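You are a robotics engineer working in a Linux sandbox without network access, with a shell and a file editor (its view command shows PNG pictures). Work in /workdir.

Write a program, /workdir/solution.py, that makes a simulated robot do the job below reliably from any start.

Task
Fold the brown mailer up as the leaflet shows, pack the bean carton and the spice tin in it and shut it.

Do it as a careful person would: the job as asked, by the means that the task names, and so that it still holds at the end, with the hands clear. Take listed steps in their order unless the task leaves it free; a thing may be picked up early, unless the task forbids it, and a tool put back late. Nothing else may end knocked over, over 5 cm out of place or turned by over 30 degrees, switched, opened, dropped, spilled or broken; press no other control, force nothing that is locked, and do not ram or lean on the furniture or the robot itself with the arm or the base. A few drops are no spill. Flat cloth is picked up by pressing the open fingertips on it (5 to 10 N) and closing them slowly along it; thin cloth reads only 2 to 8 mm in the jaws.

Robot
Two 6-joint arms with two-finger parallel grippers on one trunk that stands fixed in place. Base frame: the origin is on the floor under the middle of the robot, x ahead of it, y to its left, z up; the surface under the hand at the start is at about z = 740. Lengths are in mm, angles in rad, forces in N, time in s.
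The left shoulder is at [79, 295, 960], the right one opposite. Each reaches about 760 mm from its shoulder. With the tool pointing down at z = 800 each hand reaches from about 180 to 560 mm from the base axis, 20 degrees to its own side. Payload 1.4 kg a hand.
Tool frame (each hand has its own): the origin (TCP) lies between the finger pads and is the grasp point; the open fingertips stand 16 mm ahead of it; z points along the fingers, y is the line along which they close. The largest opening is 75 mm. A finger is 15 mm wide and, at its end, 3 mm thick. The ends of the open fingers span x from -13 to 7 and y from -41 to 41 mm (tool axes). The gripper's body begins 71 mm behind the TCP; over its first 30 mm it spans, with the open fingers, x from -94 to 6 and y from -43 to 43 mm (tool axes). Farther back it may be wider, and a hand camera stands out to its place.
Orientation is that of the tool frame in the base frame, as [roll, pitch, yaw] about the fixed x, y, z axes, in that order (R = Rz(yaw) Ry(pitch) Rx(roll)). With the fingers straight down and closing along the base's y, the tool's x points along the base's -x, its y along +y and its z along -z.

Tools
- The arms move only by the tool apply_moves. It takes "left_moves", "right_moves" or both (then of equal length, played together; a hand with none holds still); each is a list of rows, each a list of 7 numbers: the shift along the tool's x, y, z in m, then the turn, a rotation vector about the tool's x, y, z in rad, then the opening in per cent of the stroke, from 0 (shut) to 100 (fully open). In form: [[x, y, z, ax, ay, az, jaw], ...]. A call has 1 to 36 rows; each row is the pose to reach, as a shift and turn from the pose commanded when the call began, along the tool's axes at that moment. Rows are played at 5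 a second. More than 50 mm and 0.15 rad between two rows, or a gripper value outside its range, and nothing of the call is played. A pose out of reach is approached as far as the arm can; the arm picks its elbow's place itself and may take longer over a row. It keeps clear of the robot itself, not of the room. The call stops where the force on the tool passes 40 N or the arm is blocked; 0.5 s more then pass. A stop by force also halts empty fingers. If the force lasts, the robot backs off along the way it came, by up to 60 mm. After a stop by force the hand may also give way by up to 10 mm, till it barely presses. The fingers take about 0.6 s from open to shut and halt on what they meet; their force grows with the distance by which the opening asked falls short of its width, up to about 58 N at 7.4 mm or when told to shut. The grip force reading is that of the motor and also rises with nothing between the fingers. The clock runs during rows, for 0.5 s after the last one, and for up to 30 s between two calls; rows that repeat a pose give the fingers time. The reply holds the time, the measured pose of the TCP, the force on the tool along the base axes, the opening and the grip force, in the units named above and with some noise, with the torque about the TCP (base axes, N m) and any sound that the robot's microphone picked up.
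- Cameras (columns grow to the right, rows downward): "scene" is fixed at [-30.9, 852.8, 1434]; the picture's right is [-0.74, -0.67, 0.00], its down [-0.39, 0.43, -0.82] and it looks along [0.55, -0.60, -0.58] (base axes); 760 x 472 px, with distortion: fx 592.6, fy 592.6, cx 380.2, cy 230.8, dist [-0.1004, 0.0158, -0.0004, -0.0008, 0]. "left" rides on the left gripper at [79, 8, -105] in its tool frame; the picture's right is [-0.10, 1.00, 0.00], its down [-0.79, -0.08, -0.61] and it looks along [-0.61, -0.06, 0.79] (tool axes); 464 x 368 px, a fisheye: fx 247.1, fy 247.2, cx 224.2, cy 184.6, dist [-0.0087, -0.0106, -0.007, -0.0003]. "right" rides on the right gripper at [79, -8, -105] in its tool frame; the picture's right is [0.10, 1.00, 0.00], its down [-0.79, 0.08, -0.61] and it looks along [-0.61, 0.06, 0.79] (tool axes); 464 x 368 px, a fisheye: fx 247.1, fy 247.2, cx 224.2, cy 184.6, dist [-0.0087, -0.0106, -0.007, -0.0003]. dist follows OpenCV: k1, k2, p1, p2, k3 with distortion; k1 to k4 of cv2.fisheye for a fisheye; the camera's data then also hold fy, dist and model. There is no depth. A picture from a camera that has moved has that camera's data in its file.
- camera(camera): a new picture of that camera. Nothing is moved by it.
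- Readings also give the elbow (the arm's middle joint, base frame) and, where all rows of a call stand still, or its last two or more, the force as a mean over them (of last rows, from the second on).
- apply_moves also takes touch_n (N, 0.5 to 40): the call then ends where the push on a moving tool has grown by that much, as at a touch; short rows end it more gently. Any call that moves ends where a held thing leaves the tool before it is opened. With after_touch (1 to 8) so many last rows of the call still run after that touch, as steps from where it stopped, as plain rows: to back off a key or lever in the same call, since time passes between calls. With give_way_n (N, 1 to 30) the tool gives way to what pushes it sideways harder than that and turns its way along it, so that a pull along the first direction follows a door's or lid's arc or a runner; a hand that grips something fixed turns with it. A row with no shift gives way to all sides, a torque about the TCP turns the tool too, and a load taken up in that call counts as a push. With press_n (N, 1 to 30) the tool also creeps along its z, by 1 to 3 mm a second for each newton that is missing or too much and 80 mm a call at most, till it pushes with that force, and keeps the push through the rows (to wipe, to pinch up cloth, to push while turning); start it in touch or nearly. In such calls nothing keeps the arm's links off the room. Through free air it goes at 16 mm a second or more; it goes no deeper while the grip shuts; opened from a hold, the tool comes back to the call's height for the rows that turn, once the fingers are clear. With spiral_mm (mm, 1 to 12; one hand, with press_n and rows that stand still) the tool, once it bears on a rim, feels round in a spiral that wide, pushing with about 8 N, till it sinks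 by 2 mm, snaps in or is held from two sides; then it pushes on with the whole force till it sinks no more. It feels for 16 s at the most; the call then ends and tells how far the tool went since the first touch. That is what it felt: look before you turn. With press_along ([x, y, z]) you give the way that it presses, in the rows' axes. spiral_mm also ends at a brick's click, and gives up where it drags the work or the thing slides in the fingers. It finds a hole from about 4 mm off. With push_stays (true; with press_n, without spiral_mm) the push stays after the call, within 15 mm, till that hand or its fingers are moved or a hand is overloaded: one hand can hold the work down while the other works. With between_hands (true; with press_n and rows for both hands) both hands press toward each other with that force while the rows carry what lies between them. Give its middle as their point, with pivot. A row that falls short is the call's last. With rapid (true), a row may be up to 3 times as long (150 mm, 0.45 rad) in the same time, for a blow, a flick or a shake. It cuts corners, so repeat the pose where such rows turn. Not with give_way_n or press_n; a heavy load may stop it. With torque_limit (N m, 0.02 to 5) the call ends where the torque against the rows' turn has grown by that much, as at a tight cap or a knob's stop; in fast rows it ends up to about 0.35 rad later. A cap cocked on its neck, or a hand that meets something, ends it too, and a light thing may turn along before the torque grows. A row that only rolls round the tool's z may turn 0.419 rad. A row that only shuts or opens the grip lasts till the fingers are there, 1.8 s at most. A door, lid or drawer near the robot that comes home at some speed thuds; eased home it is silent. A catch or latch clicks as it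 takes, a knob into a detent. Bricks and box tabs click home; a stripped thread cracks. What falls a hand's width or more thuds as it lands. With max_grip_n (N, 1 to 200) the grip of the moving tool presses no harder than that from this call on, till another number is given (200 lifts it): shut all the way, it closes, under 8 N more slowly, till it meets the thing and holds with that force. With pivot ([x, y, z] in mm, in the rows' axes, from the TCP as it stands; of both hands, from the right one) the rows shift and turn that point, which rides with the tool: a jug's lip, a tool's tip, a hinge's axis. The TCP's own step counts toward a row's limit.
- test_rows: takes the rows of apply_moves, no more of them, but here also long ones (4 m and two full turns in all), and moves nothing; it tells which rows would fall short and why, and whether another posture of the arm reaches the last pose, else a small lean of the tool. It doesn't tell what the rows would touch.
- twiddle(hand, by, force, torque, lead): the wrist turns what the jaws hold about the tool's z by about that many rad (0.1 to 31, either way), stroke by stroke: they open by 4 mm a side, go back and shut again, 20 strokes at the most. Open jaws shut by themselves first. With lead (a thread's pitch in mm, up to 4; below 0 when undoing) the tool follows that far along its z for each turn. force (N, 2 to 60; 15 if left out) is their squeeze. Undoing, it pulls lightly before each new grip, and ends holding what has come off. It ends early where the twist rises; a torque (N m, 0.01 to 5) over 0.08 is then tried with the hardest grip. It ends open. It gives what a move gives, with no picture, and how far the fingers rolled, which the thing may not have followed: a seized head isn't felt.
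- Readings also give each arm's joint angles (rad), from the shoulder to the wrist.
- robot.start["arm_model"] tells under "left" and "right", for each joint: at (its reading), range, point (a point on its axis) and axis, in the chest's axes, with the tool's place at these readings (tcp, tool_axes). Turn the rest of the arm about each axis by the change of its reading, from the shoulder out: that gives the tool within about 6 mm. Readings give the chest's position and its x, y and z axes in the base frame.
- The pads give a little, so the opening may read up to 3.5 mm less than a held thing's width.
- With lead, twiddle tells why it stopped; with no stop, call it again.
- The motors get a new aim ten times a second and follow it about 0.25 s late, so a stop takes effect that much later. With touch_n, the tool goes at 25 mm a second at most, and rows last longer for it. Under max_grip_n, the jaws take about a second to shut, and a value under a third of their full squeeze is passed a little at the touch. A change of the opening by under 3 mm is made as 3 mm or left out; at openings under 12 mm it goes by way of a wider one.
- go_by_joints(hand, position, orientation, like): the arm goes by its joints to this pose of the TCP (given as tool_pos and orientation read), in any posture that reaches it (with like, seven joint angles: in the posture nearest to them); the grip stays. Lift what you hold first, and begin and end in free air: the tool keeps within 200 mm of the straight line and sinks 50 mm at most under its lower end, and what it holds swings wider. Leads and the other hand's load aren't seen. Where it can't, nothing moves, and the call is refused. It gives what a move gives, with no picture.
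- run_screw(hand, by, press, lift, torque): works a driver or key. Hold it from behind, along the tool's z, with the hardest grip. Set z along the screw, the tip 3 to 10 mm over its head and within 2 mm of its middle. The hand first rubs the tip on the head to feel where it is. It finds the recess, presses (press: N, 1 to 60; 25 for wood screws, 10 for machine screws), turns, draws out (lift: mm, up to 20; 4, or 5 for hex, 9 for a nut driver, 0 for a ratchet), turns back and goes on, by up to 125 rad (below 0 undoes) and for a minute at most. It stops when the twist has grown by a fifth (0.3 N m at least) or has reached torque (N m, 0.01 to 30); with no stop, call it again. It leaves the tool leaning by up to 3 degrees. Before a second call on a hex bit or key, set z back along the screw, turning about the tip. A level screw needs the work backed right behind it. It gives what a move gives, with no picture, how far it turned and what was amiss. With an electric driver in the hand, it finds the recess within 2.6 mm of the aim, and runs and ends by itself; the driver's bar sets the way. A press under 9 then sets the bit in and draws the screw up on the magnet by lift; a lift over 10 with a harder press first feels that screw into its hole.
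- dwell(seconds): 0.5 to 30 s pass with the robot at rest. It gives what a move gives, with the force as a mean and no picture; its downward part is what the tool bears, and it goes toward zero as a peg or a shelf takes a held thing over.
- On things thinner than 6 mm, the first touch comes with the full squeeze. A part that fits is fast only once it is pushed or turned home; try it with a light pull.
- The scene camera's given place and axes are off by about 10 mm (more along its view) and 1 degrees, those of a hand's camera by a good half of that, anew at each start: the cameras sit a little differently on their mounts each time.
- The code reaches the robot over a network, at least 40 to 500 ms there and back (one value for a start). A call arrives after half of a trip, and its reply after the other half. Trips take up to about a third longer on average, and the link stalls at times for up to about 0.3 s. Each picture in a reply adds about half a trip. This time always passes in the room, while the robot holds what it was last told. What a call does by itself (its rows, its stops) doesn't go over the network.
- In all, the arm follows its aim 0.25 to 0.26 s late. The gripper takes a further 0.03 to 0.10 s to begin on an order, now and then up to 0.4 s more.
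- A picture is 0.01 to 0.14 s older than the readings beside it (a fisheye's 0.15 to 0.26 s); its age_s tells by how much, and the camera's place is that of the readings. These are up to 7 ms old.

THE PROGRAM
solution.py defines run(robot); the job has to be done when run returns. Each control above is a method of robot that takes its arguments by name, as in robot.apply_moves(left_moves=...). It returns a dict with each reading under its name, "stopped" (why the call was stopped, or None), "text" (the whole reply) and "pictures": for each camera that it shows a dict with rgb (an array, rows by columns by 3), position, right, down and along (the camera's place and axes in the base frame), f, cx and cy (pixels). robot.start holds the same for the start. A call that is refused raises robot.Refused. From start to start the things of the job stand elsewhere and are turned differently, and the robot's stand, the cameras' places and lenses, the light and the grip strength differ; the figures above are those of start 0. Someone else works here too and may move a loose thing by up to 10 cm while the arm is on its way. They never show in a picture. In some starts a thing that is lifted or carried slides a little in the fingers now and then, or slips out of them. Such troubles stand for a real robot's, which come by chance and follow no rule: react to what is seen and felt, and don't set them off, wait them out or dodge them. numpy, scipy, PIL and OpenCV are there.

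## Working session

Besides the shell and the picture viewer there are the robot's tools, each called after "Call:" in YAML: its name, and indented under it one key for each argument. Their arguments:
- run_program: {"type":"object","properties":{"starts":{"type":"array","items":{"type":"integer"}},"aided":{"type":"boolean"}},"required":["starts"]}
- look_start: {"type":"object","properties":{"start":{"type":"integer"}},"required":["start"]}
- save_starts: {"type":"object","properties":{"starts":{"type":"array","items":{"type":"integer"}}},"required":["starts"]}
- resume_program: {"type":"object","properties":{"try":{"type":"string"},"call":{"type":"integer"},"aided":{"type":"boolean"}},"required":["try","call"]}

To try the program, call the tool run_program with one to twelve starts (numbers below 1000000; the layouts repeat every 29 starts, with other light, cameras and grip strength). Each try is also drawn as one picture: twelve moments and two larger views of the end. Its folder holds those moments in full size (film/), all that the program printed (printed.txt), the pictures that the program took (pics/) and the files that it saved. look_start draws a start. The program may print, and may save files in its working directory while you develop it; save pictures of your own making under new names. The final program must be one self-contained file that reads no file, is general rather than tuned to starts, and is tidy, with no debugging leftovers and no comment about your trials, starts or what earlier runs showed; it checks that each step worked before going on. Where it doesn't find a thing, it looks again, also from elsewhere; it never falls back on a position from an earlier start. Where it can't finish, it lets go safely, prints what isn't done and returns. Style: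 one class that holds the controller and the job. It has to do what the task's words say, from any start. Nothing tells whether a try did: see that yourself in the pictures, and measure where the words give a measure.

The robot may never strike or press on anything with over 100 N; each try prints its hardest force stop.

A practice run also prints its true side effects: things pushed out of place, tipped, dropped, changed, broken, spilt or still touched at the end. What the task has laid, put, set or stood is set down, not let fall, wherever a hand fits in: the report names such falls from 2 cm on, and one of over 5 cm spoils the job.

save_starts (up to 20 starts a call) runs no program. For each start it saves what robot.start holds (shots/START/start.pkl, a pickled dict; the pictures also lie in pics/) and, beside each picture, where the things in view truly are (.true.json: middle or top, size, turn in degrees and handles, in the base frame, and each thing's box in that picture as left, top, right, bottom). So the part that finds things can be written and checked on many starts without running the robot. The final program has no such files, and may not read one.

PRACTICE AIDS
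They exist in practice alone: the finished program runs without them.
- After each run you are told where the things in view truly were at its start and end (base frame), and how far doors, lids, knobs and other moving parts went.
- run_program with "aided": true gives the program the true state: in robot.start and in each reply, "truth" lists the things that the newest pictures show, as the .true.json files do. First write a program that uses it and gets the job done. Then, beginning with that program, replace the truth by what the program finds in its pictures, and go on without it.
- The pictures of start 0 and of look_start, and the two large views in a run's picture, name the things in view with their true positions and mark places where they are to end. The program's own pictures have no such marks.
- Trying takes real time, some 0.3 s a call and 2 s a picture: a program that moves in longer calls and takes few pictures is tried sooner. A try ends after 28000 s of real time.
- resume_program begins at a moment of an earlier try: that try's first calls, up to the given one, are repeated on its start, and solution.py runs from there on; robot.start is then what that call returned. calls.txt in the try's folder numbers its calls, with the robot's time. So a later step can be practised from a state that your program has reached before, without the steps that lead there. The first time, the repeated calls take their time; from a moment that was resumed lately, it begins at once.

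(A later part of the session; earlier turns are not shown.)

```bash
cd /workdir; cat src/20_sight.py src/40_look.py
```

```text
def solid(points):
    return np.c_[points, np.zeros(len(points))][:, :3]


def hull(points):
    return cv2.convexHull(np.float32(points[:, :2]))[:, 0]


def sampled(corners, step=4.0):
    """Points along a closed outline."""
    corners = solid(corners)
    sides = []
    for a, b in zip(corners, np.roll(corners, -1, 0)):
        count = int(np.ceil(norm(b - a) / step))
        sides.append(a + np.outer(np.arange(count) + .5, b - a) / count)
    return np.concatenate(sides)


def shape_of(outlines, thickness=0, step=4.0):
    """Faces for the edge search: points along their outlines, and the face that owns each."""
    rims = [sampled(outline, step) for outline in outlines]
    owners = np.repeat(np.arange(len(rims)), [len(rim) for rim in rims])
    return Shape(np.concatenate(rims), owners, thickness)


def footprint(item):
    return vec(*item.size[:2]) / 2 * [(1, 1), (-1, 1), (-1, -1), (1, -1)]


def block(item):
    corners, height = footprint(item), item.size[2]
    sides = [[(*a, 0), (*b, 0), (*b, height), (*a, height)]
             for a, b in zip(corners, np.roll(corners, 1, 0))]
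    return shape_of([[(*corner, height) for corner in corners], *sides], step=2.5)


def finger_outline(side):
    """A finger of the open hand as its camera sees it."""
    inner = [(-42.6, 0, -40), (-22.2, 0, -10), (-15.4, 0, 0), (-11, 0, 5), (-3.5, 0, 12),
             (5, 0, 16.3)]
    outer = [(5, 2, 16.3), (6.5, 2.95, 14.5), (6.5, 4.8, 5), (6.5, 7.3, -10), (6.5, 10.9, -20),
             (6.5, 23.4, -50), (6.5, 24.85, -56)]
    return (np.array(inner + outer) + [0, STROKE / 2, 0]) * [1, side, 1]


Shape = namedtuple('Shape', 'points owners thickness')
Match = namedtuple('Match', 'shape normals targets tried')
BLANK = [outline for *_, outline in PANELS.values()]
MAILER = shape_of(BLANK, 3)
FINGERS = shape_of([finger_outline(1), finger_outline(-1)], step=2)
WOBBLE = vec(.6, .6, .6, .002, .002, .002)      # how far one picture's camera may be off
MOUNT_SPREAD = vec(5, 5, 5, .008, .008, .008)
ARM_SPREAD = np.r_[np.radians([.6, .7, .7, 3.5, 1.5, 2.5]), 2.5, 2.5, 2.5, MOUNT_SPREAD, 2.5, 1.5, 1.5, .004]
HOME = np.radians([-6, 6, 99, 76, 90, -6])      # a posture in which the readings are nearly true
SURVEY = ((310, 330, 960, 0, 0), (400, 330, 1010, 0, 20), (420, 110, 1000, -10, 20),
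          (330, 100, 930, -20, -5), (400, 60, 844, -90, 0), (300, 20, 834, 0, 10),
          (420, 100, 854, 20, -15), (350, 30, 864, -70, -5), (300, 250, 900, 60, 0))


def project(lens, points):
    """Pixels of points that are given in the frame of a fisheye camera."""
    radius = np.hypot(points[..., 0], points[..., 1]) + 1e-9
    angle = np.arctan2(radius, points[..., 2])
    focus, column, row, *bends = lens
    bend = np.polyval([*bends[::-1], 1], np.minimum(angle, 1.2) ** 2)
    return points[..., :2] * (focus * angle * bend / radius)[..., None] + [column, row]


def lookup(image, pixels, outside=np.nan):
    return map_coordinates(image, [pixels[..., 1], pixels[..., 0]], order=1, cval=outside)


def ramp(values, low, high):
    return np.clip((values - low) / (high - low), 0, 1)


def placed(shape, frames):
    frames = np.asarray(frames)[np.minimum(shape.owners, len(frames) - 1)]
    return np.einsum('nij,nj->ni', frames[:, :3, :3], shape.points) + frames[:, :3, 3]


def painted(size, outlines):
    mask = np.zeros(size, np.uint8)
    for outline in outlines:
        cv2.fillPoly(mask, [np.int32(outline * 16)], 1, shift=4)
    return mask


def split(shape, values):
    return np.split(values, np.flatnonzero(np.diff(shape.owners)) + 1)


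def hand_mask(size, lens, mount, gap):
    """The pixels that the camera's own hand hides."""
    finger = np.array([(7, 0, 17), (7, 4, 17), (-4, 0, 13), (-16, 0, 0), (-46, 0, -40),
                       (-94, 0, -57), (7, 26, -56), (7, 0, -56)]) + [0, gap / 2, 0]
    body = np.array([(x, y, z) for x in (7, -94) for y in (-55, 55) for z in (-56, -200)])
    hulls = []
    for corners in (finger, finger * [1, -1, 1], body):
        shares = np.linspace(0, .5, 4)[:, None, None, None]
        points = (shares * corners + (1 - shares) * corners[:, None]).reshape(-1, 3)
        hulls.append(hull(project(lens, apply(inv(mount), points))))
    return cv2.dilate(painted(size, hulls), np.ones((7, 7))) > 0


def tones(rgb):
    """How warm, how red and how light each pixel is."""
    red, green, blue = cv2.split(np.log(cv2.GaussianBlur(np.float32(rgb), (0, 0), .7) + 4))
    return np.array([red - blue, red - green, (red + green + blue) / 3])


def likeness(view, colour):
    """How much each pixel looks like the colour, from 0 to 1; not a number where it is hidden."""
    warm, red, light = view.tones
    share = {'brown': ramp(warm, .03, .39) * ramp(red, .5, .35), 'red': ramp(red, .15, .6),
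             'cream': ramp(warm, .03, .22) * ramp(red, .15, .1) + ramp(warm, -.05, -.3)}[colour]
    dark = (light < np.percentile(light, 80) - .8) & (share < .5)
    return np.where(view.hidden | dark | (light < 2.8), np.nan, share)


def match_edges(image, shape, lens, frames, window):
    """Find the shape's silhouette in the image, within the window of where the frames put it."""
    points = placed(shape, frames)
    pixels = project(lens, points)
    outlines = split(shape, pixels)
    normals = []
    for outline in outlines:
        run = (np.roll(outline, -1, 0) - np.roll(outline, 1, 0))[:, ::-1] * [1, -1]
        normals.append(run / (norm(run, axis=1)[:, None] + 1e-9) * np.sign((run * outline).sum()))
    normals = np.concatenate(normals)
    steps = np.eye(4, 3, -1)[3] * shape.thickness / 2
    shift = ((project(lens, placed(shape._replace(points=shape.points + steps), frames)) - pixels)
             * normals).sum(1)
    pixels = pixels + np.abs(shift)[:, None] * normals
    mask = np.float32(painted(image.shape, outlines))
    clear = lookup(mask, pixels[:, None] + normals[:, None] * vec(2, 3.5, 5)[:, None], 1).max(1) < .3
    offsets = np.arange(-window - 2.5, window + 2.6, .5)
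    profile = lookup(image, pixels[clear, None] + normals[clear, None] * offsets[:, None])
    fall = sliding_window_view(profile, 11, 1) @ vec(1, 1, 1, 1, 1, 0, -1, -1, -1, -1, -1) / 5
    tried = np.isfinite(fall[:, 2 * window]).sum()
    fall, offsets = np.nan_to_num(fall, nan=-1), offsets[5:-5]
    best = np.clip((fall * (1 - .3 * np.abs(offsets) / window)).argmax(1), 1, len(offsets) - 2)
    before, peak, after = (fall[np.arange(len(best)), best + step] for step in (-1, 0, 1))
    found = (peak > .35) & (np.minimum(before, after) > 0) & (peak > np.maximum(before, after) - .02)
    offset = offsets[best] + np.clip(.25 * (after - before) / np.maximum(2 * peak - before - after, 1e-6), -.5, .5)
    kept = np.flatnonzero(clear)[found]
    edges = Shape(shape.points[kept] + np.sign(shift[kept])[:, None] * steps, shape.owners[kept], 0)
    return Match(edges, normals[kept], (pixels * normals).sum(1)[kept] + offset[found], tried)


def misfit(match, lens, frames):
    return (project(lens, placed(match.shape, frames)) * match.normals).sum(1) - match.targets


def fit_edges(sights, arrange, spreads, windows):
    """The corrections with which shapes best meet their edges in the images.

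    A sight is an image and a shape. From corrections of about the size of the spreads, arrange
    gives each sight's lens and its frames in the camera. Also gives the share of edges that agree.
    """
    def setups(scaled):
        return [(lens, twist(wobble * WOBBLE) @ np.asarray(frames)) for (lens, frames), wobble in
                zip(arrange(scaled[:count] * spreads), scaled[count:].reshape(-1, 6))]

    def misfits(scaled):
        return np.concatenate([misfit(match, *setup) for match, setup in zip(matches, setups(scaled))])

    count = len(spreads)
    scaled = np.zeros(count + 6 * len(sights))
    nudges = block_diag(np.eye(count), np.tile(np.eye(6), len(sights))) / 100
    for window in windows:
        matches = [match_edges(*sight, *setup, window) for sight, setup in zip(sights, setups(scaled))]
        errors = misfits(scaled)
        slopes = np.array([misfits(scaled + nudge) - errors for nudge in nudges]).T * 100
        ends = np.cumsum([len(match.targets) for match in matches])[:-1]
        slopes = np.c_[slopes[:, :count], block_diag(*np.split(slopes[:, count:], ends))]
        step, scatter = np.zeros(len(scaled)), max(.5, window / 5)
        for width in (3, 2, 1, 1):
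            left = errors + slopes @ step
            weighted = slopes.T / (4 * scatter ** 2 * (1 + (left / width / scatter) ** 2))
            step = -np.linalg.solve(weighted @ slopes + np.eye(len(step)), weighted @ errors + scaled)
        scaled = scaled + step
    fit_edges.last = scaled, left
    return scaled[:count] * spreads, (np.abs(left) < 1).sum() / max(40, sum(m.tried for m in matches))


PLAN = np.stack(np.meshgrid(np.arange(120, 900, 4.0), np.arange(-680, 640, 4.0), indexing='ij'), -1)


def from_above(view, image, height=0):
    """The image drawn onto the plan of the table."""
    points = np.dstack([PLAN, np.full(PLAN.shape[:2], TABLE + height)])
    return lookup(image, project(view.lens, apply(inv(view.camera), points)))


def plan_evidence(views, colour, height=0):
    """From 1 where the plan has the colour to -1 where it has not."""
    seen = np.array([from_above(view, likeness(view, colour), height) for view in views])
    return np.nansum(2 * ramp(seen, .4, .8) - 1, 0) / np.maximum(np.isfinite(seen).sum(0), 1)


def search_plan(evidence, outlines):
    """The pose at which the outlines best cover the evidence, and how well, from 0 to 1."""
    half = int(np.abs(np.concatenate(outlines)).max() / 3.4) + 5
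    best = -np.inf, None
    for yaw in range(0, 360, 5):
        turned = [(outline @ rz(yaw)[:2, :2].T / 4 + half)[:, ::-1] for outline in outlines]
        inside = painted((2 * half + 1,) * 2, turned)
        ring = grown(inside, 16) - grown(inside, 4)
        kernel = (inside / inside.sum() - ring / ring.sum()) / 2
        score = cv2.filter2D(evidence, -1, kernel, borderType=cv2.BORDER_CONSTANT)
        if score.max() > best[0]:
            best = score.max(), flat_pose(*PLAN.reshape(-1, 2)[score.argmax()], yaw)
    return best[::-1]


def cells(points):
    return (np.asarray(points)[..., :2] - PLAN[0, 0])[..., ::-1] / 4


def covered(frames, outlines):
    """The cells of the plan that the outlines cover in any of the frames."""
    return painted(PLAN.shape[:2], [cells(apply(frame, solid(outline)))
                                    for frame in frames for outline in outlines])


def depth_in(mask):
    """How far each cell of the plan lies inside the mask."""
    return 4 * cv2.distanceTransform(np.uint8(mask > 0), cv2.DIST_L2, 5)


def grown(mask, margin):
    return np.uint8(depth_in(mask == 0) <= margin)


def least(field, points):
    """The lowest value that a field over the plan has at the points."""
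    return map_coordinates(field, cells(points).T[::-1], order=1, mode='nearest').min()


def bare_table(views, blank):
    """The cells of the plan that show the plain top on which the blank lies, and its near edge."""
    grain = []
    for view in views:
        light = np.float32(view.tones[2])
        fine = np.abs(light - cv2.GaussianBlur(light, (0, 0), 2.5))
        grain.append(from_above(view, np.where(view.hidden, np.nan, fine)))
    grain = np.ma.median(np.ma.masked_invalid(grain), 0).filled(1)
    ahead = PLAN[..., 0]
    edge = ahead[(np.median(grain, 1) > .024) & (ahead[:, 0] < 360)].max(initial=ahead.min())
    plain = (cv2.medianBlur(np.uint8(grain < .03), 5) | grown(blank, 18)) & (ahead > edge)
    labels = cv2.connectedComponents(grown(depth_in(plain) > 32, 32))[1]
    return labels == np.bincount(labels[blank > 0]).argmax(), edge


def nudged(frame, x, y, yaw):
    return pose(rz(yaw) @ frame[:3, :3], frame[:3, 3] + (x, y, 0))


def finger_sight(views):
    light = np.median([view.tones[2] for view in views], 0)
    return -2 * np.exp(light - np.percentile(light, 80)), FINGERS


def table_tone(views):
    """The warmth and redness of the grey table in these views."""
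    warm, red, light = (np.array([from_above(view, np.where(view.hidden, np.nan, view.tones[index]))
                                  for view in views]) for index in range(3))
    table = light > np.nanmedian(light)
    return vec(np.percentile(warm[table], 40), np.percentile(red[table], 40), 0)


def corrected(arm, change):
    """The arm with corrections to its joints' zeros, its place, its camera's mount and its lens."""
    bias, offset, mount, lens = np.split(change, [6, 9, 15])
    offset = offset + (forward(arm, HOME + arm.bias)[0] - forward(arm, HOME + arm.bias + bias)[0])[:3, 3]
    return SimpleNamespace(**{**vars(arm), 'bias': arm.bias + bias, 'offset': arm.offset + offset,
                              'shift': arm.offset + offset, 'mount': twist(mount) @ arm.mount,
                              'lens': arm.lens + np.r_[lens, 0, 0, 0]})


def camera_at(arm, q):
    return pose(origin=arm.offset) @ forward(arm, q + arm.bias)[0] @ arm.mount

    # ---- Looking

    def view(self, hand):
        """A picture from the hand at rest."""
        self.call('dwell', seconds=.5)
        return self.develop(SimpleNamespace(hand=hand, rgb=self.picture(hand)['rgb'],
                                            q=self.read_joints(hand), gap=self.read_gap(hand)))

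    def develop(self, view):
        """Give the view its camera's pose and its colours, as far as the hand is known."""
        arm = self.arms[view.hand]
        view.lens, view.camera = arm.lens, camera_at(arm, view.q)
        view.hidden = hand_mask(view.rgb.shape[:2], arm.lens, arm.mount, view.gap)
        view.tones = tones(view.rgb) - arm.grey[:, None, None]
        return view

    def calibrate(self, views):
        """Learn from views of the flat blank where it lies and where the hands truly are."""
        def arms_with(change):
            return {hand: corrected(self.arms[hand], own)
                    for hand, own in zip(HANDS, np.split(change[3:], 2))}

        def arrange(change):
            arms, blank = arms_with(change), nudged(box, *change[:3]) @ pose(origin=1.5 * UP)
            return ([(arm.lens, [inv(arm.mount)]) for arm in arms.values()]
                    + [(arms[view.hand].lens, [inv(camera_at(arms[view.hand], view.q)) @ blank])
                       for view in views])

        sights = []
        for hand, arm in self.arms.items():
            own = [view for view in views if view.hand == hand]
            sights.append(finger_sight(own))
            change, _ = fit_edges(sights[-1:], lambda change: [(arm.lens, [inv(twist(change) @ arm.mount)])],
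                                  MOUNT_SPREAD, (28, 14, 7, 3))
            arm.mount = twist(change) @ arm.mount
            arm.grey = arm.grey + table_tone([self.develop(view) for view in own])
        views = [self.develop(view) for view in views]
        box, _ = search_plan(plan_evidence(views, 'brown'), BLANK)
        sights += [(likeness(view, 'brown'), MAILER) for view in views]
        change, agreed = fit_edges(sights, arrange, np.r_[30, 30, 6, ARM_SPREAD, ARM_SPREAD],
                                   (36, 24, 16, 10, 6, 3, 3))
        self.box, self.arms = nudged(box, *change[:3]), arms_with(change)
        return agreed

    def look_around(self, hand, spots):
        """Views from spots that are given for the left hand."""
        side, views = 1 if hand == 'left' else -1, []
        for x, y, z, azimuth, tilt in spots:
            self.jump(hand, Way(aim(side * azimuth, tilt), vec(x, side * y, z), np.zeros(3), None))
            views.append(self.view(hand))
        self.stand_by(hand)
        return views

    def stand_by(self, hand):
        self.jump(hand, Way(aim(0, 0), vec(310, 330 if hand == 'left' else -330, 940), np.zeros(3), None))

    def survey(self):
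        """Find the blank, the table's free top and the items."""
        self.stand_by('right')
        for _ in range(3):
            arms = deepcopy(self.arms)
            views = [view for hand in HANDS for view in self.look_around(hand, SURVEY)]
            if self.calibrate(views) > .6:
                break
            for hand in HANDS:
                self.arms[hand] = arms[hand]
                self.arms[hand].told = self.read_pose(hand)
        else:
            raise Snag('the blank is not to be seen')
        for hand in HANDS:
            self.settle(hand)
        self.map_table([self.develop(view) for view in views])

    def map_table(self, views):
        """Find the items, and chart how far the table's edges and the furniture are."""
        table, self.edge = bare_table(views, covered([self.box], BLANK))
        ahead = PLAN[..., 0] - self.edge
        self.table = depth_in(grown(table, 60) & (ahead > 0))
        for item in ITEMS:
            self.places[item] = self.locate(item, views)
            if self.places[item] is not None:
                table = table | grown(covered([self.places[item]], [footprint(item)]), 45)
        holes = cv2.connectedComponents(np.uint8(table == 0))[1]
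        table = table | (np.bincount(holes.ravel())[holes] < 1200)
        self.table = depth_in(table & (ahead > 0))
        self.room = depth_in(table | (ahead < 70)) - depth_in((table == 0) & (ahead >= 70))

    def locate(self, item, views):
        """Where the item lies on the table in these views, or None."""
        evidence = plan_evidence(views, item.colour, item.size[2] / 2)
        place, score = search_plan(np.where(self.table > 0, evidence, -1), [footprint(item)])
        change, agreed = fit_edges(
            [(likeness(view, item.colour), block(item)) for view in views],
            lambda change: [(view.lens, [inv(view.camera) @ nudged(place, *change)]) for view in views],
            vec(10, 10, 10), (12, 8, 4, 3))
        self.last = score, agreed
        return nudged(place, *change) if score > .25 and agreed > .3 else None

    def vantage(self, hand, target, offset):
        """A way from which the camera, offset from the target, has it in the picture's clear half."""
        axes = aim(np.degrees(np.arctan2(-offset[1], -offset[0])),
                   np.degrees(np.arctan2(norm(offset[:2]), offset[2])) - 19)
        return Way(axes, target + offset + axes @ (TIP - self.arms[hand].mount[:3, 3]), np.zeros(3), None)

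    def glance(self, target, offset, *hinges):
        """Look at a point of the mailer with the working hand, to see how these hinges stand."""
        self.jump(self.worker, self.vantage(self.worker, apply(self.box, target * self.mirror),
                                            self.box[:3, :3] @ (offset * self.mirror)))
        self.track([self.view(self.worker)], hinges)

    def inspect(self, *hinges):
        """Look at the whole mailer from both sides, to see where it is and how these hinges stand."""
        points = apply(self.box, placed(MAILER, list(panel_frames(self.folds).values())))
        middle, views = (points.min(0) + points.max(0)) / 2, []
        for hand, side in zip(HANDS, (1, -1)):
            self.jump(hand, self.vantage(hand, middle, vec(max(-150, 270 - middle[0]), side * 270, TABLE + 320 - middle[2])))
            views.append(self.view(hand))
        self.track(views, hinges)

    def track(self, views, hinges):
        pass

    def height(self, name):
        """How high the far edge of a panel stands above the table."""
        outline = solid(PANELS[name][3])
        far = outline[norm(np.cross(outline - PANELS[name][1], PANELS[name][2]), axis=1).argmax()]
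        return apply(panel_frames(self.folds)[name], far)[2] - 1.5
```

```bash
cd /workdir; cat src/45_plan.py src/60_close.py; cat dev/smoke.py dev/data.py dev/mont.py
```

```text
    # ---- Making room

    def crowding(self, frames, points, margin=20):
        """How much the points come too near to the furniture as they ride through the frames."""
        return np.mean([max(0, margin - least(self.room, apply(frame, points))) for frame in frames])

    def route(self, start, goal, points):
        """Poses from the start to the goal, bowed aside as far as the furniture asks."""
        frames = between(start, goal)
        shares = np.sin(np.linspace(0, np.pi, len(frames)))
        routes = [[nudged(frame, *bow * share, 0) for frame, share in zip(frames, shares)] for bow in BOWS]
        costs = [self.crowding(route, points) + norm(bow) / 50 for route, bow in zip(routes, BOWS)]
        return routes[np.argmin(costs)]

    def choose_places(self):
        """Choose the station for the long walls, with the lid to one side, and the bench for the rest."""
        def station(side, x, shift):
            return flat_pose(x, shift - 40 * side, -90 - 90 * side)

        def cost(choice):
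            side, x, shift = choice
            goal = station(*choice)
            return (self.crowding([goal], MAILER.points) + abs(shift) / 7 + (405 - x) / 3
                    + abs(wrap(yaw_of(goal) - yaw_of(self.box))) / 3 - 8 * side)

        choice = min(product((1, -1), (405, 395, 385), range(-90, 91, 15)), key=cost)
        self.side, self.station = choice[0], station(*choice)
        reach = sampled(SIDE_ROOM + mirrored(SIDE_ROOM))
        self.bench = nudged(BENCH, *min(
            product((0, -5), range(-90, 91, 30), (-3, 0, 3)), key=lambda change:
            self.crowding([nudged(BENCH, *change)], reach, 10) + norm(change * vec(.3, .1, .5))))

    def clear_way(self):
        """Move the items to where neither the mailer nor the hands will sweep."""
        walls = placed(MAILER, list(panel_frames({**self.folds, 'front': 80, 'back': 80}).values()))
        swept = (covered(self.route(self.box, self.station, MAILER.points), [hull(MAILER.points)])
                 | covered(self.route(self.station, self.bench, walls), [hull(walls)])
                 | covered([self.station], [WALL_ROOM * vec(self.side, 1)])
                 | covered([self.bench], [SIDE_ROOM + mirrored(SIDE_ROOM)]))
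        free = np.minimum(depth_in(swept == 0) - depth_in(swept), self.table + 10)
        for item in ITEMS:
            self.find(item)
            if least(free, apply(self.places[item], sampled(footprint(item)))) < 22:
                self.park(item, free)

    def park(self, item, free):
        """Move the item to a near spot that lies deep in the free field and suits the hand."""
        grip = self.pick(item, (12, 22, 0, 35, -12, -24))
        place, rim = self.places[item], sampled(footprint(item), 15)
        changes = np.array(list(product(*[range(-300, 301, 20)] * 2, range(-90, 91, 30))))
        costs = [norm(change * vec(.06, .06, .03)) - min(40, least(free, apply(nudged(place, *change), rim)))
                 for change in changes]
        spots = (nudged(place, *changes[index]) for index in np.argsort(costs))
        spot = next((spot for spot in spots if self.handles(item, spot, grip)
                     and self.handles(item, spot, aim(0, item.tilt), aim(180, item.tilt))), place)
        way = self.holding(item, spot, grip)
        self.play({item.hand: [shifted(way, 25 * UP)._replace(gap=0)]})
        self.play({item.hand: [shifted(way, 4 * UP)._replace(gap=0)]}, step=6, hold=1)
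        self.play({item.hand: [shifted(way, 4 * UP)]}, hold=3, max_grip_n=200)
        self.play({item.hand: [shifted(way, 70 * UP)]})
        self.places[item] = spot

    def plan_slide(self, frames):
        """Both hands' tracks and axes, in two opposite notches, for as many frames as can be."""
        for count in sorted({int(np.ceil(share * len(frames))) for share in (1, .7, .5, .3)})[::-1]:
            pairs = [[notch_track(notch, frames[:count]) for notch in pair] for pair in NOTCH_PAIRS]
            pairs.sort(key=lambda tracks: max(
                np.abs(norm((track - self.arms[hand].points[0])[:, :2], axis=1) - 350).max()
                for hand, track in zip(HANDS, tracks)))
            for tracks in pairs:
                ahead = np.array(tracks)[..., 0] - self.edge
                climbs = (ahead > -12) & (ahead > np.minimum.accumulate(ahead, 1) + 2)
                if ((tracks[0] - tracks[1])[:, 1].min() > 40 and least(self.room, np.vstack(tracks)) > 45
                        and not (climbs & (np.minimum.accumulate(ahead, 1) < 3)).any()):
                    leans = [self.leaning(hand, track) for hand, track in zip(HANDS, tracks)]
                    if all(axes is not None for axes in leans):
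                        return frames[:count], tracks, leans
        raise Snag('the fingers find no hold on the blank')

    # ---- Packing

    def holding(self, item, place, grip):
        """The way of the open hand round the item, with its lower fingertip on the table."""
        return Way(place[:3, :3] @ grip, place[:3, 3] + abs(grip[2, 1]) * STROKE / 2 * UP, np.zeros(3), STROKE)

    def handles(self, item, place, *grips):
        """Whether the hand can take the item from the place with one of the grips."""
        return any(all(self.reaches(item.hand, shifted(self.holding(item, place, grip), height * UP))
                       for height in (0, 70)) for grip in grips)

    def choose_grip(self, item, tilts):
        """Tool axes in the item's frame with which the hand can take it across its width, or None."""
        grips = (rz(flip) @ rx(lean) @ aim(0, tilt)
                 for lean, tilt, flip in product((0, 8, -8), tilts, (0, 180)))
        return next((grip for grip in grips if self.handles(item, self.places[item], grip)), None)

    def find(self, item):
        """Look for the item if its place is not known."""
        for hand in (item.hand, *HANDS):
            if self.places[item] is None:
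                self.places[item] = self.locate(item, self.look_around(hand, SURVEY[:2] + SURVEY[-1:]))
        if self.places[item] is None:
            raise Snag(f'the {item.name} is not to be seen')

    def holds(self, item):
        return abs(self.read_gap(item.hand) - item.size[1]) < 7

    def pick(self, item, tilts):
        """Take the item with the fingers at one of the tilts; gives the grip."""
        hand = item.hand
        for _ in range(8):
            self.find(item)
            place, grip = self.places[item], self.choose_grip(item, tilts)
            if grip is None:
                raise Snag(f'the {item.name} is out of reach')
            above = shifted(self.holding(item, place, grip), 60 * UP)
            self.jump(hand, above)
            self.play({hand: [above]}, hold=2, max_grip_n=200)
            seen = self.places[item] = self.locate(item, [self.view(hand)])
            if seen is None:
                continue
            if (seen[:3, 0] @ place[:3, 0]) < 0:
                seen = self.places[item] = nudged(seen, 0, 0, 180)
            if norm(seen[:3, 3] - place[:3, 3]) > 15 or abs(wrap(yaw_of(seen) - yaw_of(place))) > 8:
                continue
            way = self.holding(item, seen, grip)
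            self.play({hand: [shifted(way, 35 * UP)]})
            self.land(hand, way)
            self.play({hand: [shifted(way, 3 * UP)]})
            self.play({hand: [shifted(way, 3 * UP)._replace(gap=0)]}, hold=4, max_grip_n=item.squeeze)
            self.play({hand: [shifted(way, 25 * UP)._replace(gap=0)]}, step=8)
            if self.holds(item):
                return grip
            self.play({hand: [shifted(way, 3 * UP), shifted(way, 60 * UP)]}, max_grip_n=200)
        raise Snag(f'the {item.name} cannot be picked up')

    def stow(self, item):
        """Set the item that its hand holds down on the mailer's floor."""
        self.assign(item.hand)
        x, y, yaw = item.berth
        axes = rz(yaw) @ rx(item.lean) @ aim(0, item.tilt)
        low = 6 + item.size[1] / 2 * cos_sin(abs(item.lean))[1]
        above = [self.way(axes, tip) for tip in
                 (vec(.8 * x, -40, 125), vec(.85 * x, -15, 90), vec(.95 * x, y - 10, 40))]
        self.work(*above, self.way(axes, (x, y, low + 5)), step=15)
        self.work(self.way(axes, (x, y, 6)), step=4, hold=1)
        self.work(self.way(axes, (x, y, 6), gap=item.size[1] + 8), hold=3, max_grip_n=200)
        self.work(*above[::-1], step=15)

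    # ---- Shutting

    def let_go(self):
        arm = self.arms[self.helper]
        self.pinned = None
        eased = arm.way._replace(tip=arm.way.tip + arm.shift, force=np.zeros(3))
        self.help(eased)
        self.help(eased._replace(gap=36), hold=2, max_grip_n=200)
        self.help(Way(eased.axes @ ry(15 * (eased.axes[2, 2] > -.45)), eased.tip - 110 * eased.axes[:, 2], eased.force, 36))

    def outside(self, flap, angle, gap, push=1, off=3.5):
        """A way with the front finger's tip at the outer face of a wing or of the tuck."""
        upright = max(0, cos_sin(angle)[0])
        lean = flap.lean * push * upright
        frames = panel_frames({**self.folds, 'lid': self.folds['lid'] + lean, flap.name: angle})
        lid, frame = rx(90 + max(3, self.folds['lid']) + 9 * upright), frames[flap.name]
        return self.way(lid @ in_plane(np.interp(angle, [60, 130], flap.slants)), apply(frame, (*flap.spot, -off)) - lid[:, 2] * gap / 2,
                        flap.push * push * (frame[:3, 2] - .7 * (flap is WING) * upright * frame[:3, 0]), gap)

    def pinching(self, flap, angle):
        """A way with one fingertip on the flap, and the other one behind the lid."""
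        frames = panel_frames({**self.folds, 'lid': max(0, self.folds['lid']), flap.name: angle})
        x, y, height = apply(inv(frames['lid']) @ frames[flap.name], (*flap.spot, 0))
        return self.way(frames['lid'][:3, :3] @ in_plane(flap.slants[1]),
                        apply(frames['lid'], (x, y, height / 2)), gap=height + 3)

    def fold_flap(self, flap, target):
        """Sweep a flap of the lid in with one finger, then pinch it toward the lid with both."""
        clear = self.outside(flap, 0, 0, 0, 25)
        self.work(shifted(clear, -50 * clear.axes[:, 2]), clear)
        for angles in np.array_split(np.arange(0, 126, 12), 6):
            self.work(*[self.outside(flap, a, np.interp(a, [30, 80], [0, 62]), min(1, a / 18))
                        for a in angles], step=10, hold=1)
        for angle in np.linspace(130, target, 3):
            self.work(self.pinching(flap, angle), step=5, hold=2)

    def leave_flap(self, flap):
        clear = self.outside(flap, 60, 62, 0, 12)
        self.work(self.outside(flap, 125, 56, .5), hold=2, max_grip_n=200)
        self.work(self.outside(flap, 95, 62, 0), clear, step=12)
        self.work(shifted(clear, -70 * clear.axes[:, 2]))

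    def clamp_lid(self):
        """Hold the lid fast with the helping hand, across the hinge of its flat wing."""
        frame = panel_frames(self.folds)['lid']
        clear, near, way = (self.way(frame[:3, :3] @ in_plane(-slant) @ rz(180), apply(frame, (x, y, 0)), gap=50)
                            for slant, x, y in ((50, -180, 260), (55, -140, 230), (74, -74, 203)))
        self.jump(self.helper, clear)
        self.help(clear, near, way, hold=1)
        self.help(way._replace(gap=0), hold=3, max_grip_n=50)
        self.pinned = .1

    def spreading(self, angle, back=0, push=0):
        """A way with the inner finger at the inner face of the wing's free edge."""
        frames = panel_frames({**self.folds, WING.name: angle})
        axes = aim(120, 68)
        edge = apply(frames[WING.name], (149, 188, 1.5))
        outward = unit(axes[:, 1] * axes[0, 1])
        return self.way(axes, edge + (20 - back) * axes[:, 2] + 25 * outward, push * outward, 50)

    def spread_wings(self, target):
        """Bend both wings outward at once, so that they come to rest square."""
        def both(*poses):
            ways = {}
            for hand, side in zip(HANDS, (-1, 1)):
                self.assign(hand, side)
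                ways[hand] = [self.spreading(*p) for p in poses]
            return ways

        for hand, ways in both((45, 60)).items():
            self.jump(hand, ways[0])
        self.play(both((45, 60), (112, 38), (112, 0)), hold=1)
        for angle in (100, 94, target):
            self.play(both((angle, 0, .5)), step=6, hold=2)
        self.play(both((100, 0), (100, 38), (45, 60)), step=12)

    def cornering(self, lid, tuck, reach=36, ease=0):
        """A way with one fingertip on the tuck and the other one on the lid's back."""
        frames = panel_frames({**self.folds, 'back': 90, 'lid': lid, 'tuck': tuck})
        axes = rx(90 + .35 * max(lid, 10)) @ in_plane(np.interp(lid, [10, 60], [45, 25]))
        front, closing = apply(frames['tuck'], (0, 249.3 + reach, -2.5)), axes[:, 1]
        gap = ease + (apply(inv(frames['lid']), front)[2] + 1.5) / (closing @ frames['lid'][:3, 2])
        return self.way(axes, front - closing * gap / 2, gap=gap)

    def on_lid(self, lid, push=2):
        """A way with the open hand's rear fingertip on the lid, near its front edge."""
        axes = rx(110) @ in_plane(25)
        frame = panel_frames({**self.folds, 'back': 90, 'lid': lid})['lid']
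        return self.way(axes, apply(frame, (0, 212, -2)) + axes[:, 1] * 35, -push * UP, 70)

    def shut_lid(self):
        """Bend the tuck in between two fingertips, lead it behind the front wall, press the lid home."""
        lid, tuck = self.folds['lid'], self.folds['tuck']
        first = self.cornering(lid, tuck, ease=25)
        self.work(shifted(first, 25 * UP), first, step=15)
        for share in (.33, .67, 1):
            self.work(self.cornering(lid + share * (30 - lid), tuck + share * (126 - tuck), ease=25 - 25 * share),
                      step=8, hold=1)
        for angle in (38, 46, 52, 58, 63, 68):
            self.work(self.cornering(angle, 126), step=8, hold=1)
        for angle in (70, 76, 82, 86, 90, 92):
            self.work(self.on_lid(angle), step=6, hold=1)
        self.work(self.on_lid(85, 0), step=4, hold=2)
        self.work(self.on_lid(60, 0), hold=5)
"""dry run of the whole job: smoke.py MAP [from to] ; checks reach, limits and clearances"""
import sys,time; sys.path.insert(0,'/workdir/dev')
from harness import *
from data import *
class Smoke(Dry):
    quiet=False
    def view(s,h): s.n+=2
    def locate(s,item,views): return s.places[item]
    def holds(s,item): return True
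    def track(s,views,hinges):
        for k in hinges:
            if k=='front' and s.folds[k]<5: s.folds[k]=8
            if k=='tuck' and s.folds['back']<3: s.folds['back']=4
            if k[0]=='outer' and s.folds[k]<3: s.folds[k]=5
    def read_gap(s,h): return s.arms[h].way.gap
    def read_joints(s,h): return s.arms[h].q-s.arms[h].bias
    def status(s,tag='',*a,**k): s.tag=tag
    def press_wall(s,end,angle,target):
        s.work(s.on_wall(end,target+6)); Dry.press_wall(s,end,angle,target); s.folds[WALLS[end]]=.647*(target-18)
    def jump(s,h,w):
        s.tag=s.where(); 
        if not s.reaches(h,w,.1): s.out('jump: tight',h,w.tip.round())
        Dry.jump(s,h,w)
    def command(s,arm,way):
        r=Dry.command(s,arm,way)
        m=np.abs(arm.limits.T-arm.q).min(0); tr=((WRIST[:,:3]-TIP)@way.axes[0]+way.tip[0]-WRIST[:,3]).min()
        k=s.where2()
        if m.min()<.1: s.tight[k,'J%d'%(m.argmin()+1)]=min(s.tight.get((k,'J%d'%(m.argmin()+1)),99),round(np.degrees(m.min())))
        if tr<174: s.tight[k,'trunk']=min(s.tight.get((k,'trunk'),999),round(tr))
        return r
    def where2(s):
        f=sys._getframe(2)
        while f.f_code.co_name in('play','work','help','jump','land','bear_down','let_up','command'): f=f.f_back
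        return '%s:%d'%(f.f_code.co_name,f.f_lineno)
def make(st):
    S=shots('105_start%d'%st); s=offline(S); s.__class__=Smoke; m=pickle.load(open('/workdir/tmp/map%d.pkl'%st,'rb')); s.__dict__.update(m); s.places=dict(zip(ITEMS,m['places']))
    s.rec=[]; s.tight={}; s.clear=False; s.shots=[{}]
    for a in s.arms.values(): a.way=a.way._replace(gap=75)
    return s
if __name__=='__main__':
  for st in sys.argv[1:]:
    if st=='c': continue
    s=make(int(st)); s.clear='c' in sys.argv
    for i,(name,step) in list(enumerate(s.steps()))[1:]:
        try: step()
        except Snag as e:
            import traceback; print(st,name,'SNAG',e,[(x.name,x.lineno) for x in traceback.extract_tb(e.__traceback__)][1:-3]); s.pinned=None
            if i==3: s.box=s.bench
    print(st,'calls',s.n,' '.join('%s %s %d;'%(*k,v) for k,v in s.tight.items()))
import glob,pickle
def shots(run):
    d=glob.glob('/workdir/runs/%s'%run)[0]; S=pickle.load(open(d+'/shots.pkl','rb'))
    for x in S: x['state']=pickle.loads(x['state'])
    return S
def offline(S,i=0):
    """a Dry controller with the state of shot i, and the views of all shots"""
    import harness as H, numpy as np
    s=H.Dry.__new__(H.Dry); s.__dict__.update(S[i]['state']); s.tag=''
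    for a in s.arms.values():
        if not hasattr(a,'grey'): a.grey=np.zeros(3)
        if not hasattr(a,'lens'): p=S[0]['pic']; a.offset=np.zeros(3); a.lens=np.r_[p['f'],p['cx'],p['cy'],p['dist']]
    return s
def view_of(s,x):
    import harness as H, numpy as np
    r=x['state']['reply']; h=x['cam']
    return s.develop(H.SimpleNamespace(hand=h,rgb=x['pic']['rgb'],q=np.array(r[h+'_joint angles'])[H.JOINTS],gap=r[h+'_finger_gap']))
import sys,cv2,glob,numpy as np
# mont.py run pattern scale cols [from] [to]
run,pat,sc,cols=sys.argv[1],sys.argv[2],float(sys.argv[3]),int(sys.argv[4])
d=glob.glob('/workdir/runs/%s*'%run)[0]
fs=sorted(f for p in pat.split(',') for f in glob.glob(d+'/'+p))
a=int(sys.argv[5]) if len(sys.argv)>5 else 0; z=int(sys.argv[6]) if len(sys.argv)>6 else None
fs=fs[a:z]; ims=[]
for f in fs:
    i=cv2.imread(f); i=cv2.resize(i,None,fx=sc,fy=sc,interpolation=cv2.INTER_CUBIC if sc>1 else cv2.INTER_AREA)
    if ('left' in f or 'right' in f) and '/pics/' in f: i=i[::-1,::-1].copy()
    cv2.putText(i,f.split('/')[-1][:-4],(5,18),0,.6,(0,0,255),2); ims.append(i)
H=max(i.shape[0] for i in ims);W=max(i.shape[1] for i in ims)
ims=[cv2.copyMakeBorder(i,0,H-i.shape[0],0,W-i.shape[1],0) for i in ims]
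while len(ims)%cols: ims.append(ims[0]*0)
cv2.imwrite('/workdir/tmp/m.png',np.vstack([np.hstack(ims[i:i+cols]) for i in range(0,len(ims),cols)]))
```

```bash
cd /workdir; cat runs/107_start13/trace.txt | sed -n 1,140p | cut -c1-190; ls runs/107_start13 runs/107_start13/film
```

```text
== 0 look round [0]
== 1 lay the blank out [57]
[59] pick:1198 r(-214 291 58.9) F(2 1 0) g75.0/0 | 454 -59 741 146 
[62] pick:1207 r(-209 290 34.5) F(-1 0 1) g75.0/0 | 
   land right -0.4 [-5.  0.  9.]
[71] pick:1209 r(-212 289 4.2) F(-3 -1 -2) g75.0/0 | 
[72] pick:1210 r(-211 290 5.2) F(-0 -0 -1) g49.6/16 | 
[73] pick:1211 r(-212 290 23.5) F(-0 0 -2) g49.6/17 | 
[74] park:948 r(-273 273 23.8) F(4 1 1) g49.6/16 | 
[75] park:949 r(-273 272 5.1) F(-1 0 6) g49.6/17 | 
[76] park:950 r(-275 271 3.0) F(0 -0 2) g74.7/0 | 
[77] park:951 r(-273 273 71.6) F(0 -0 -1) g74.7/0 | 
[79] pick:1198 l(182 -286 59.4) F(3 1 0) g75.0/0 | 
[82] pick:1207 l(186 -287 34.7) F(-0 0 1) g75.0/0 | 
   land left 3.4 [-2. -1. 11.]
[91] pick:1209 l(184 -289 1.8) F(0 0 -2) g75.0/0 | 
[92] pick:1210 l(184 -289 4.0) F(-0 0 -1) g53.9/14 | 
[93] pick:1211 l(185 -288 23.2) F(1 -0 -3) g53.9/14 | 
[94] park:948 l(156 -425 24.0) F(5 4 -0) g53.9/13 | 
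[95] park:949 l(155 -425 2.6) F(-2 -1 6) g54.2/13 | 
[96] park:950 l(155 -425 3.6) F(0 0 0) g75.0/0 | 
[97] park:951 l(151 -425 69.4) F(-0 -1 -1) g75.0/0 | 
[103] track | 
[105] slide:979 l(178 -82 20.2) F(0 0 2) | 
   land left 2.4 [-2.  2. 11.]
[111] slide:979 r(-102 262 18.9) F(1 2 1) | 
   land right -0.1 [-2.  2. 12.]
[117] slide:987 l(165 -67 0.2) F(6 -4 5) r(-92 253 0.1) F(-8 4 6) | 450 -57 742 147 
[118] slide:987 l(198 -33 -0.2) F(-3 -5 7) r(-112 241 0.0) F(6 7 7) | 428 -52 742 156 
[119] slide:987 l(214 -4 0.3) F(-3 -6 8) r(-136 215 -0.1) F(6 7 7) | 417 -46 742 165 
[120] slide:987 l(233 49 -3.2) F(3 -2 2) r(-156 182 -0.9) F(4 7 8) | 392 -46 742 179 outerR=-3 fearR=-3
[121] slide:993 l(164 -70 58.3) F(-0 -1 -2) | 397 -43 742 178 fearR=0
[122] slide:993 r(-93 252 59.7) F(0 1 -1) | outerR=-1
[128] track | 
== 2 raise the back wall [128]
[131] pin:752 l(5 -38 20.7) F(1 -1 1) | 
   land left 2.3 [-3.  3.  8.]
[139] pin:753 l(-0 -35 -1.1) F(-1 -1 15) | 397 -43 741 178 
[140] pin:753 l(1 -35 -2.3) F(1 -3 22) | 
[141] pry:1010 r(7 321 24.9) F(-0 -1 1) | 
   land right 0.0 [-3.  0. 12.]
[147] pry:1012 r(3 313 1.8) F(-1 3 -0) | 
[148] pry:1014 r(4 311 -0.3) F(2 8 8) | 
[149] pry:1023 r(2 249 149.3) F(2 5 1) | 397 -43 741 179 tuck=7 back=10 lid=37
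[150] pry:1025 r(4 319 159.4) F(-3 -0 1) | tuck=1 back=-0 lid=10
[153] track | 
[154] raise_back:1068 r(2 336 58.9) F(1 -1 0) | 
   land right -3.0 [-2.  1.  5.]
[159] raise_back:1070 r(1 263 5.3) F(-0 1 -3) | lid=18
[161] raise_back:1076 r(2 27 51.4) F(2 3 3) | 397 -40 741 179 back=122 lid=33
[162] press_wall:1052 r(2 22 48.0) F(2 3 4) | back=129 lid=28
  [163] ['the left forearm leant on something, up to 10 N']
[163] press_wall:1052 r(3 17 43.3) F(2 3 8) | back=134 lid=20
  [164] ['the left forearm leant on something, up to 14 N']
[164] press_wall:1052 r(2 15 42.3) F(2 7 11) | bearR=-3 tuck=2 back=136 lid=18 bearL=-3
     ! l body-lid 3@[ 0 -31  2.] l body-tuck -1@[ 0 -31  2.] l wrist-tuck -4@[ 0 -31  2.]
  [165] ['the left forearm leant on something, up to 14 N']
[165] press_wall:1055 r(1 112 56.5) F(-2 0 -1) | back=79 lid=30
[166] crease_wall:1061 r(2 23 49.1) F(2 2 2) | back=127
[167] press_wall:1052 r(3 18 43.8) F(2 4 5) | back=134 lid=21
  [168] ['the left forearm leant on something, up to 11 N']
[168] press_wall:1052 r(3 15 39.5) F(2 5 12) | bearR=-6 back=138 lid=15 bearL=-6
  [169] ['the left forearm leant on something, up to 12 N']
[169] press_wall:1052 r(3 12 36.4) F(1 5 14) | bearR=-15 tuck=4 back=142 lid=8 bearL=-15
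  [170] ['the left forearm leant on something, up to 14 N']
[170] press_wall:1052 r(3 10 34.2) F(0 5 16) | bearR=-22 back=145 lid=5 bearL=-22
     ! l body-lid 0@[ 0 -31  2.] l wrist-tuck -6@[ 0 -31  2.]
  [171] ['the left forearm leant on something, up to 15 N']
[171] press_wall:1055 r(4 109 55.4) F(0 -0 1) | bearR=-8 back=87 lid=24 bearL=-8
[172] fold_back_wall:1368 r(3 194 132.4) F(-2 -0 0) | 
[173] unpin:762 l(1 -33 25.7) F(-1 -0 -2) | 
[174] fold_back_wall:1370 l(-1 -171 50.0) F(-0 -0 -3) | tuck=1
[180] track | 
== 3 raise the front wall [180]
[182] fold_front_wall:1377 r(25 -0 22.1) F(0 0 1) | 407 -56 742 -177 back=81 lid=30
     ! r near-robot 167@[ 54 140 274.]
[183] pin:752 r(22 -3 18.6) F(1 -0 2) | 
   land right -3.2 [-3. -2.  9.]
[188] pin:753 r(25 -4 0.0) F(0 -2 18) | 408 -56 741 -177 
[189] pin:753 r(26 -2 -1.2) F(0 -0 19) | 
[190] pry:1010 l(22 -139 23.6) F(1 -1 2) | 
   land left 2.1 [-3.  3. 12.]
[195] pry:1012 l(25 -128 0.8) F(2 -1 1) | 
[196] pry:1014 l(16 -82 15.2) F(-1 0 -2) | 408 -52 741 -177 
[197] pry:1023 l(16 -72 50.6) F(-1 -0 -2) | 407 -45 741 -177 
     ! r wrist-tuck 3@[ 35 -18  2.]
[198] pry:1025 l(25 -139 37.8) F(-3 1 -1) | 
     ! r wrist-tuck 1@[ 34 -11  2.]
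[201] track | 
[202] pry:1010 l(24 -141 23.7) F(3 -2 -0) | 
   land left 2.3 [-2.  2. 10.]
[207] pry:1012 l(25 -129 -0.3) F(2 -4 4) | 407 -46 741 -177 
[208] pry:1014 l(23 -119 3.2) F(0 -10 1) | 407 -51 741 -178 
[209] pry:1023 l(14 -71 50.2) F(-0 -0 -2) | 407 -55 741 -179 
[210] pry:1025 l(24 -139 37.4) F(-2 2 -2) | 
     ! r wrist-tuck 2@[ 34 -20  2.]
[213] track | 
[214] pry:1010 l(23 -141 24.1) F(2 -1 0) | 
   land left 2.1 [-2.  2. 10.]
[219] pry:1012 l(25 -129 0.4) F(3 -2 1) | 
[220] pry:1014 l(22 -117 2.1) F(4 -12 2) | 406 -63 741 180 
[221] pry:1023 l(14 -71 52.1) F(-0 0 -2) | 406 -65 741 179 
[222] pry:1025 l(25 -141 38.4) F(-2 2 -2) | 
     ! r wrist-tuck 4@[ 34 -29  2.]
[225] track | 
[226] pry:1010 l(25 -141 24.2) F(2 -2 -0) | 
     ! GAP 6@[ 51 -165  67.]
   land left 2.1 [-3.  3. 13.]
[232] pry:1012 l(25 -132 -0.3) F(2 -3 5) | 
  [233] ['stopped in row 7 (right hand): the force on the tool passed its limit at 40 N (the readings are from after the stop); the commande']
[233] pry:1014 l(25 -128 0.5) F(-0 -2 1) | 
SNAG stopped in row 7 (right hand): the force on the tool passed its limit at 40 N (the readings are from after the stop); the commanded pose is now the measured one
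[233] end | 406 -65 741 179 bearR=-7 back=81 lid=29 wingL=1 bearL=-7
runs/107_start13:
calls.txt
film
film.png
pics
printed.txt
shots.pkl
sol.py
solution.py
states.pkl
trace.txt

runs/107_start13/film:
00_0s.png
01_24s.png
02_41s.png
03_66s.png
04_90s.png
05_107s.png
06_133s.png
07_157s.png
08_197s.png
09_250s.png
10_295s.png
11_363s.png
```

```bash
cd /workdir; ls start0/pics runs | tr '\n' ' '; cat dev/box.py; cat dev/coll.py; cat tmp/job.py
```

```text
runs: 003_start12 004_start12 005_start12 006_start12 007_start12 008_start12 009_start12 010_start12 011_start10 011_start12 012_start12 013_start12 014_start12 015_start12 016_start12 017_start12 018_start12 019_start12 020_start12 021_start12 022_start12 023_start12 024_start12 025_start12 026_start12 027_start12 028_start12 029_start12 030_start12 031_start12 032_start12 033_start12 034_start12 035_start12 036_start12 037_start12 038_start12 039_start12 040_start12 041_start12 042_start12 043_start12 044_start12 045_start12 046_start12 047_start12 048_start12 049_start12 050_start12 051_start12 052_start12 053_start12 054_start12 055_start12 056_start12 057_start12 058_start12 059_start12 060_start12 061_start12 062_start12 063_start12 064_start12 065_start12 066_start12 067_start12 068_start12 069_start12 070_start12 071_start12 072_start12 073_start12 074_start12 075_start12 076_start12 077_start12 078_start12 079_start12 080_start12 081_start12 082_start12 083_start12 084_start12 085_start12 086_start12 087_start12 088_start12 089_start12 090_start12 091_start12 092_start12 093_start12 094_start12 095_start12 096_start12 097_start12 098_start12 099_start12 100_start12 101_start12 102_start12 103_start12 105_start1 105_start15 105_start16 105_start17 105_start21 105_start24 105_start26 105_start27 105_start34 105_start4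 105_start42 105_start7 106_start12 106_start13 106_start7 107_start12 107_start13 107_start7  start0/pics: 000_left.json 000_left.png 000_right.json 000_right.png 000_scene.json 000_scene.png from coll import *
def mirror(P): return [(-x,y) for x,y in P[::-1]]
def both(P): return P+mirror(P)
# name: parent, point on hinge, axis, outline
PAN={'base':(None,None,None,both([(103.3,-61.6),(103.3,61.6)])),
 'front':('base',(0,-61.6),(-1,0),both([(10,-129),(100,-129),(100,-61.6)])),
 'back':('base',(0,61.7),(1,0),both([(100,61.7),(100,129.6)])),
 'lid':('back',(0,129.6),(1,0),both([(92,129.6),(92,249.3)])),
 'tuck':('lid',(0,249.3),(1,0),both([(86,249.3),(86,292),(81,304),(69,310.5)]))}
SIDE={'fear':('front',100,[(100,-128),(131,-125),(155.5,-112),(155.5,-67),(100,-66)]),
 'bear':('back',100,[(100,66),(155.5,67),(155.5,112),(131,125),(100,128)]),
 'wing':('lid',92,[(92,133),(110,140.5),(122,150),(133,162),(143,175),(149,185),(149,222),(92,243)]),
 'outer':('base',103.3,[(103.3,-62),(171.3,-62),(171.3,62),(103.3,62)]),
 'top':('outer',171.3,[(171.3,-58.5),(178,-58.5),(178,58.5),(171.3,58.5)]),
 'inner':('top',178,[(178,-58.5),(242,-55.7),(242,-45),(245,-42),(245,-23),(242,-20),(242,20),(245,23),(245,42),(242,45),(242,55.7),(178,58.5)])}
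for n,(p,x,P) in SIDE.items():
    for s,sg in (('R',1),('L',-1)): PAN[n+s]=(p+s if p in SIDE else p,(sg*x,0),(0,-sg),P if sg>0 else mirror(P))
def panels(ang):
    F={}
    for n,(p,h,a,P) in PAN.items():
        if p is None: F[n]=T(None,[0,0,1.5]); continue
        R=rv(A(*a,0)*np.radians(ang.get(n,0))); h=A(*h,0); F[n]=F[p]@T(R,h-R@h)
    return F
def pdist(P,poly):
    poly=np.array(poly,float); a=poly; b=np.roll(poly,-1,0); d=b-a; v=P[:,None,:2]-a
    t=np.clip((v*d).sum(-1)/(d*d).sum(-1),0,1); e=np.linalg.norm(v-t[...,None]*d,axis=-1).min(1)
    cr=((a[:,1]>P[:,None,1])!=(b[:,1]>P[:,None,1]))&(P[:,None,0]<a[:,0]+d[:,0]*(P[:,None,1]-a[:,1])/np.where(d[:,1]==0,1e-9,d[:,1]))
    return np.hypot(np.where(cr.sum(1)%2==1,0,e),P[:,2])-1.5
def handpts(jaw):
    g=jaw*.375; out={}; zs=np.arange(16,-57,-3.)
    xi=np.interp(-zs,[-16,-12,0,20,40,55],[3,-3.5,-15,-29,-46,-94]); th=np.interp(-zs,[-16,-11,0,10,20,40,56],[2.8,3.8,5.8,7.3,11,19.3,25])
    P=[(x,s*(g+t),z) for z,x0,t0 in zip(zs,xi,th) for x in np.linspace(x0,6.5,int((6.5-x0)/4)+2) for s in (1,-1) for t in (0,t0)]
    P=np.array(P); out['tip']=(P[P[:,2]>4],0); out['fing']=(P[P[:,2]<=4],0)
    out['body']=(np.array([(x,y,z) for x in np.linspace(-94,6,15) for y in np.linspace(-43,43,13) for z in np.linspace(-71,-101,5) if x in(-94,6) or abs(y)==43 or z in(-71,-101)]),0)
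    out['cam']=(np.array([(x,0,-120) for x in range(0,91,6)]),17); out['mot']=(np.array([(-44,0,z) for z in range(-110,-180,-10)]),30)
    return out
def check(h,G,jaw,ang,M,lim=12,q0=None):
    q,e=K[h].ik(M@G,q0)
    if e>.2: return 'UNREACH %.0f q%s'%(e,np.degrees(q).round(0))
    parts={k:(xf(G,P),r) for k,(P,r) in handpts(jaw).items()}; C=centres(h,q)
    parts['wrist']=(xf(inv(M),C[6:13]),SP[6:13,4]-3); o=[]
    for n,F in panels(ang).items():
        for k,(P,r) in parts.items():
            d=(pdist(xf(inv(F),P),PAN[n][3])-r).min()
            if d<(lim if k not in('tip','fing') else 5) : o.append('%s-%s %.0f'%(k,n,d))
    for k in ('body','cam','wrist'):
        P,r=parts[k]
        if (P[:,2]-r).min()<lim: o.append('%s-table %.0f'%(k,(P[:,2]-r).min()))
        W=xf(M,P); d=(np.hypot(np.maximum(W[:,0]-135,0),np.maximum(np.maximum(885-W[:,2],W[:,2]-925),0))-r).min()
        if d<25: o.append('%s-shelf %.0f'%(k,d))
    xm=(C[7:,0]-SP[7:,4]).min()
    if xm<172: o.append('near-robot %.0f'%xm)
    m=np.degrees(np.minimum(q-K[h].rng[:,0],K[h].rng[:,1]-q))
    if m.min()<10: o.append('J%d lim %.0f'%(m.argmin()+1,m.min()))
    return ' | '.join(o)
from scipy.spatial import cKDTree
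_gap=gap
def gap(L,R,M=np.eye(4),jl=0,jr=0):
    g=_gap(L,R,M)
    if g<-500: return g
    a,b=handpts(jl),handpts(jr)
    for P,r in a.values():
        t=cKDTree(xf(L,P))
        for Q,r2 in b.values(): g=min(g,t.query(xf(R,Q))[0].min()-r-r2-5)
    return round(g)
from lib import *
SP=np.load('/workdir/dev/spheres.npy'); FI=SP[:,0].astype(int)
_am=pickle.load(open('/workdir/shots/12/start.pkl','rb'))['arm_model']; K={h:Kin(_am[h]) for h in ('left','right')}
def frames(h,q):
    M,pt,ax=K[h].fk(q,links=True); sg=1 if h=='left' else -1
    F=[]
    for a,b_,y in ((1,2,ax[1]),(2,3,ax[2]),(3,4,ax[3])):
        x=unit(pt[b_]-pt[a]); y=unit(y-x*(x@y)); F.append(T(np.c_[x,y,np.cross(x,y)],pt[a]))
    z=M[:3,2]; x=unit(ax[4]-z*(z@ax[4])); F.append(T(np.c_[x,np.cross(z,x),z],pt[5]))
    F.append(M@np.diag([1,sg,1,1.])); return np.array(F)
def centres(h,q):
    F=frames(h,q)[FI]; return np.einsum('sij,sj->si',F[:,:3,:3],SP[:,1:4])+F[:,:3,3]
def gapq(ql,qr):
    a,b=centres('left',ql),centres('right',qr)
    return (np.linalg.norm(a[:,None]-b[None],axis=-1)-SP[:,4,None]-SP[None,:,4]).min()
def gap(L,R,M=np.eye(4)):
    ql,e1=K['left'].ik(M@L); qr,e2=K['right'].ik(M@R)
    if e1>.2: return -1000
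    if e2>.2: return -2000
    return round(gapq(ql,qr))
def job(s):
    s.peek(); s.assign('left',-1); s.work(s.way(rx(98)@in_plane(60),(230,20,190))); s.assign('right'); s.work(s.way(rx(98)@in_plane(50),(200,0,250)))
    s.spread_wings(89); s.pic('scene'); s.status('spread',show=True); s.peek()
    s.away('left'); s.assign('right'); s.jump(s.worker,s.way(rx(95)@in_plane(45),(100,30,240))); s.pic('scene'); s.peek()
    s.shut_lid(); s.away('right'); s.pic('scene'); s.call('dwell',seconds=10); s.status('done',show=True)
```

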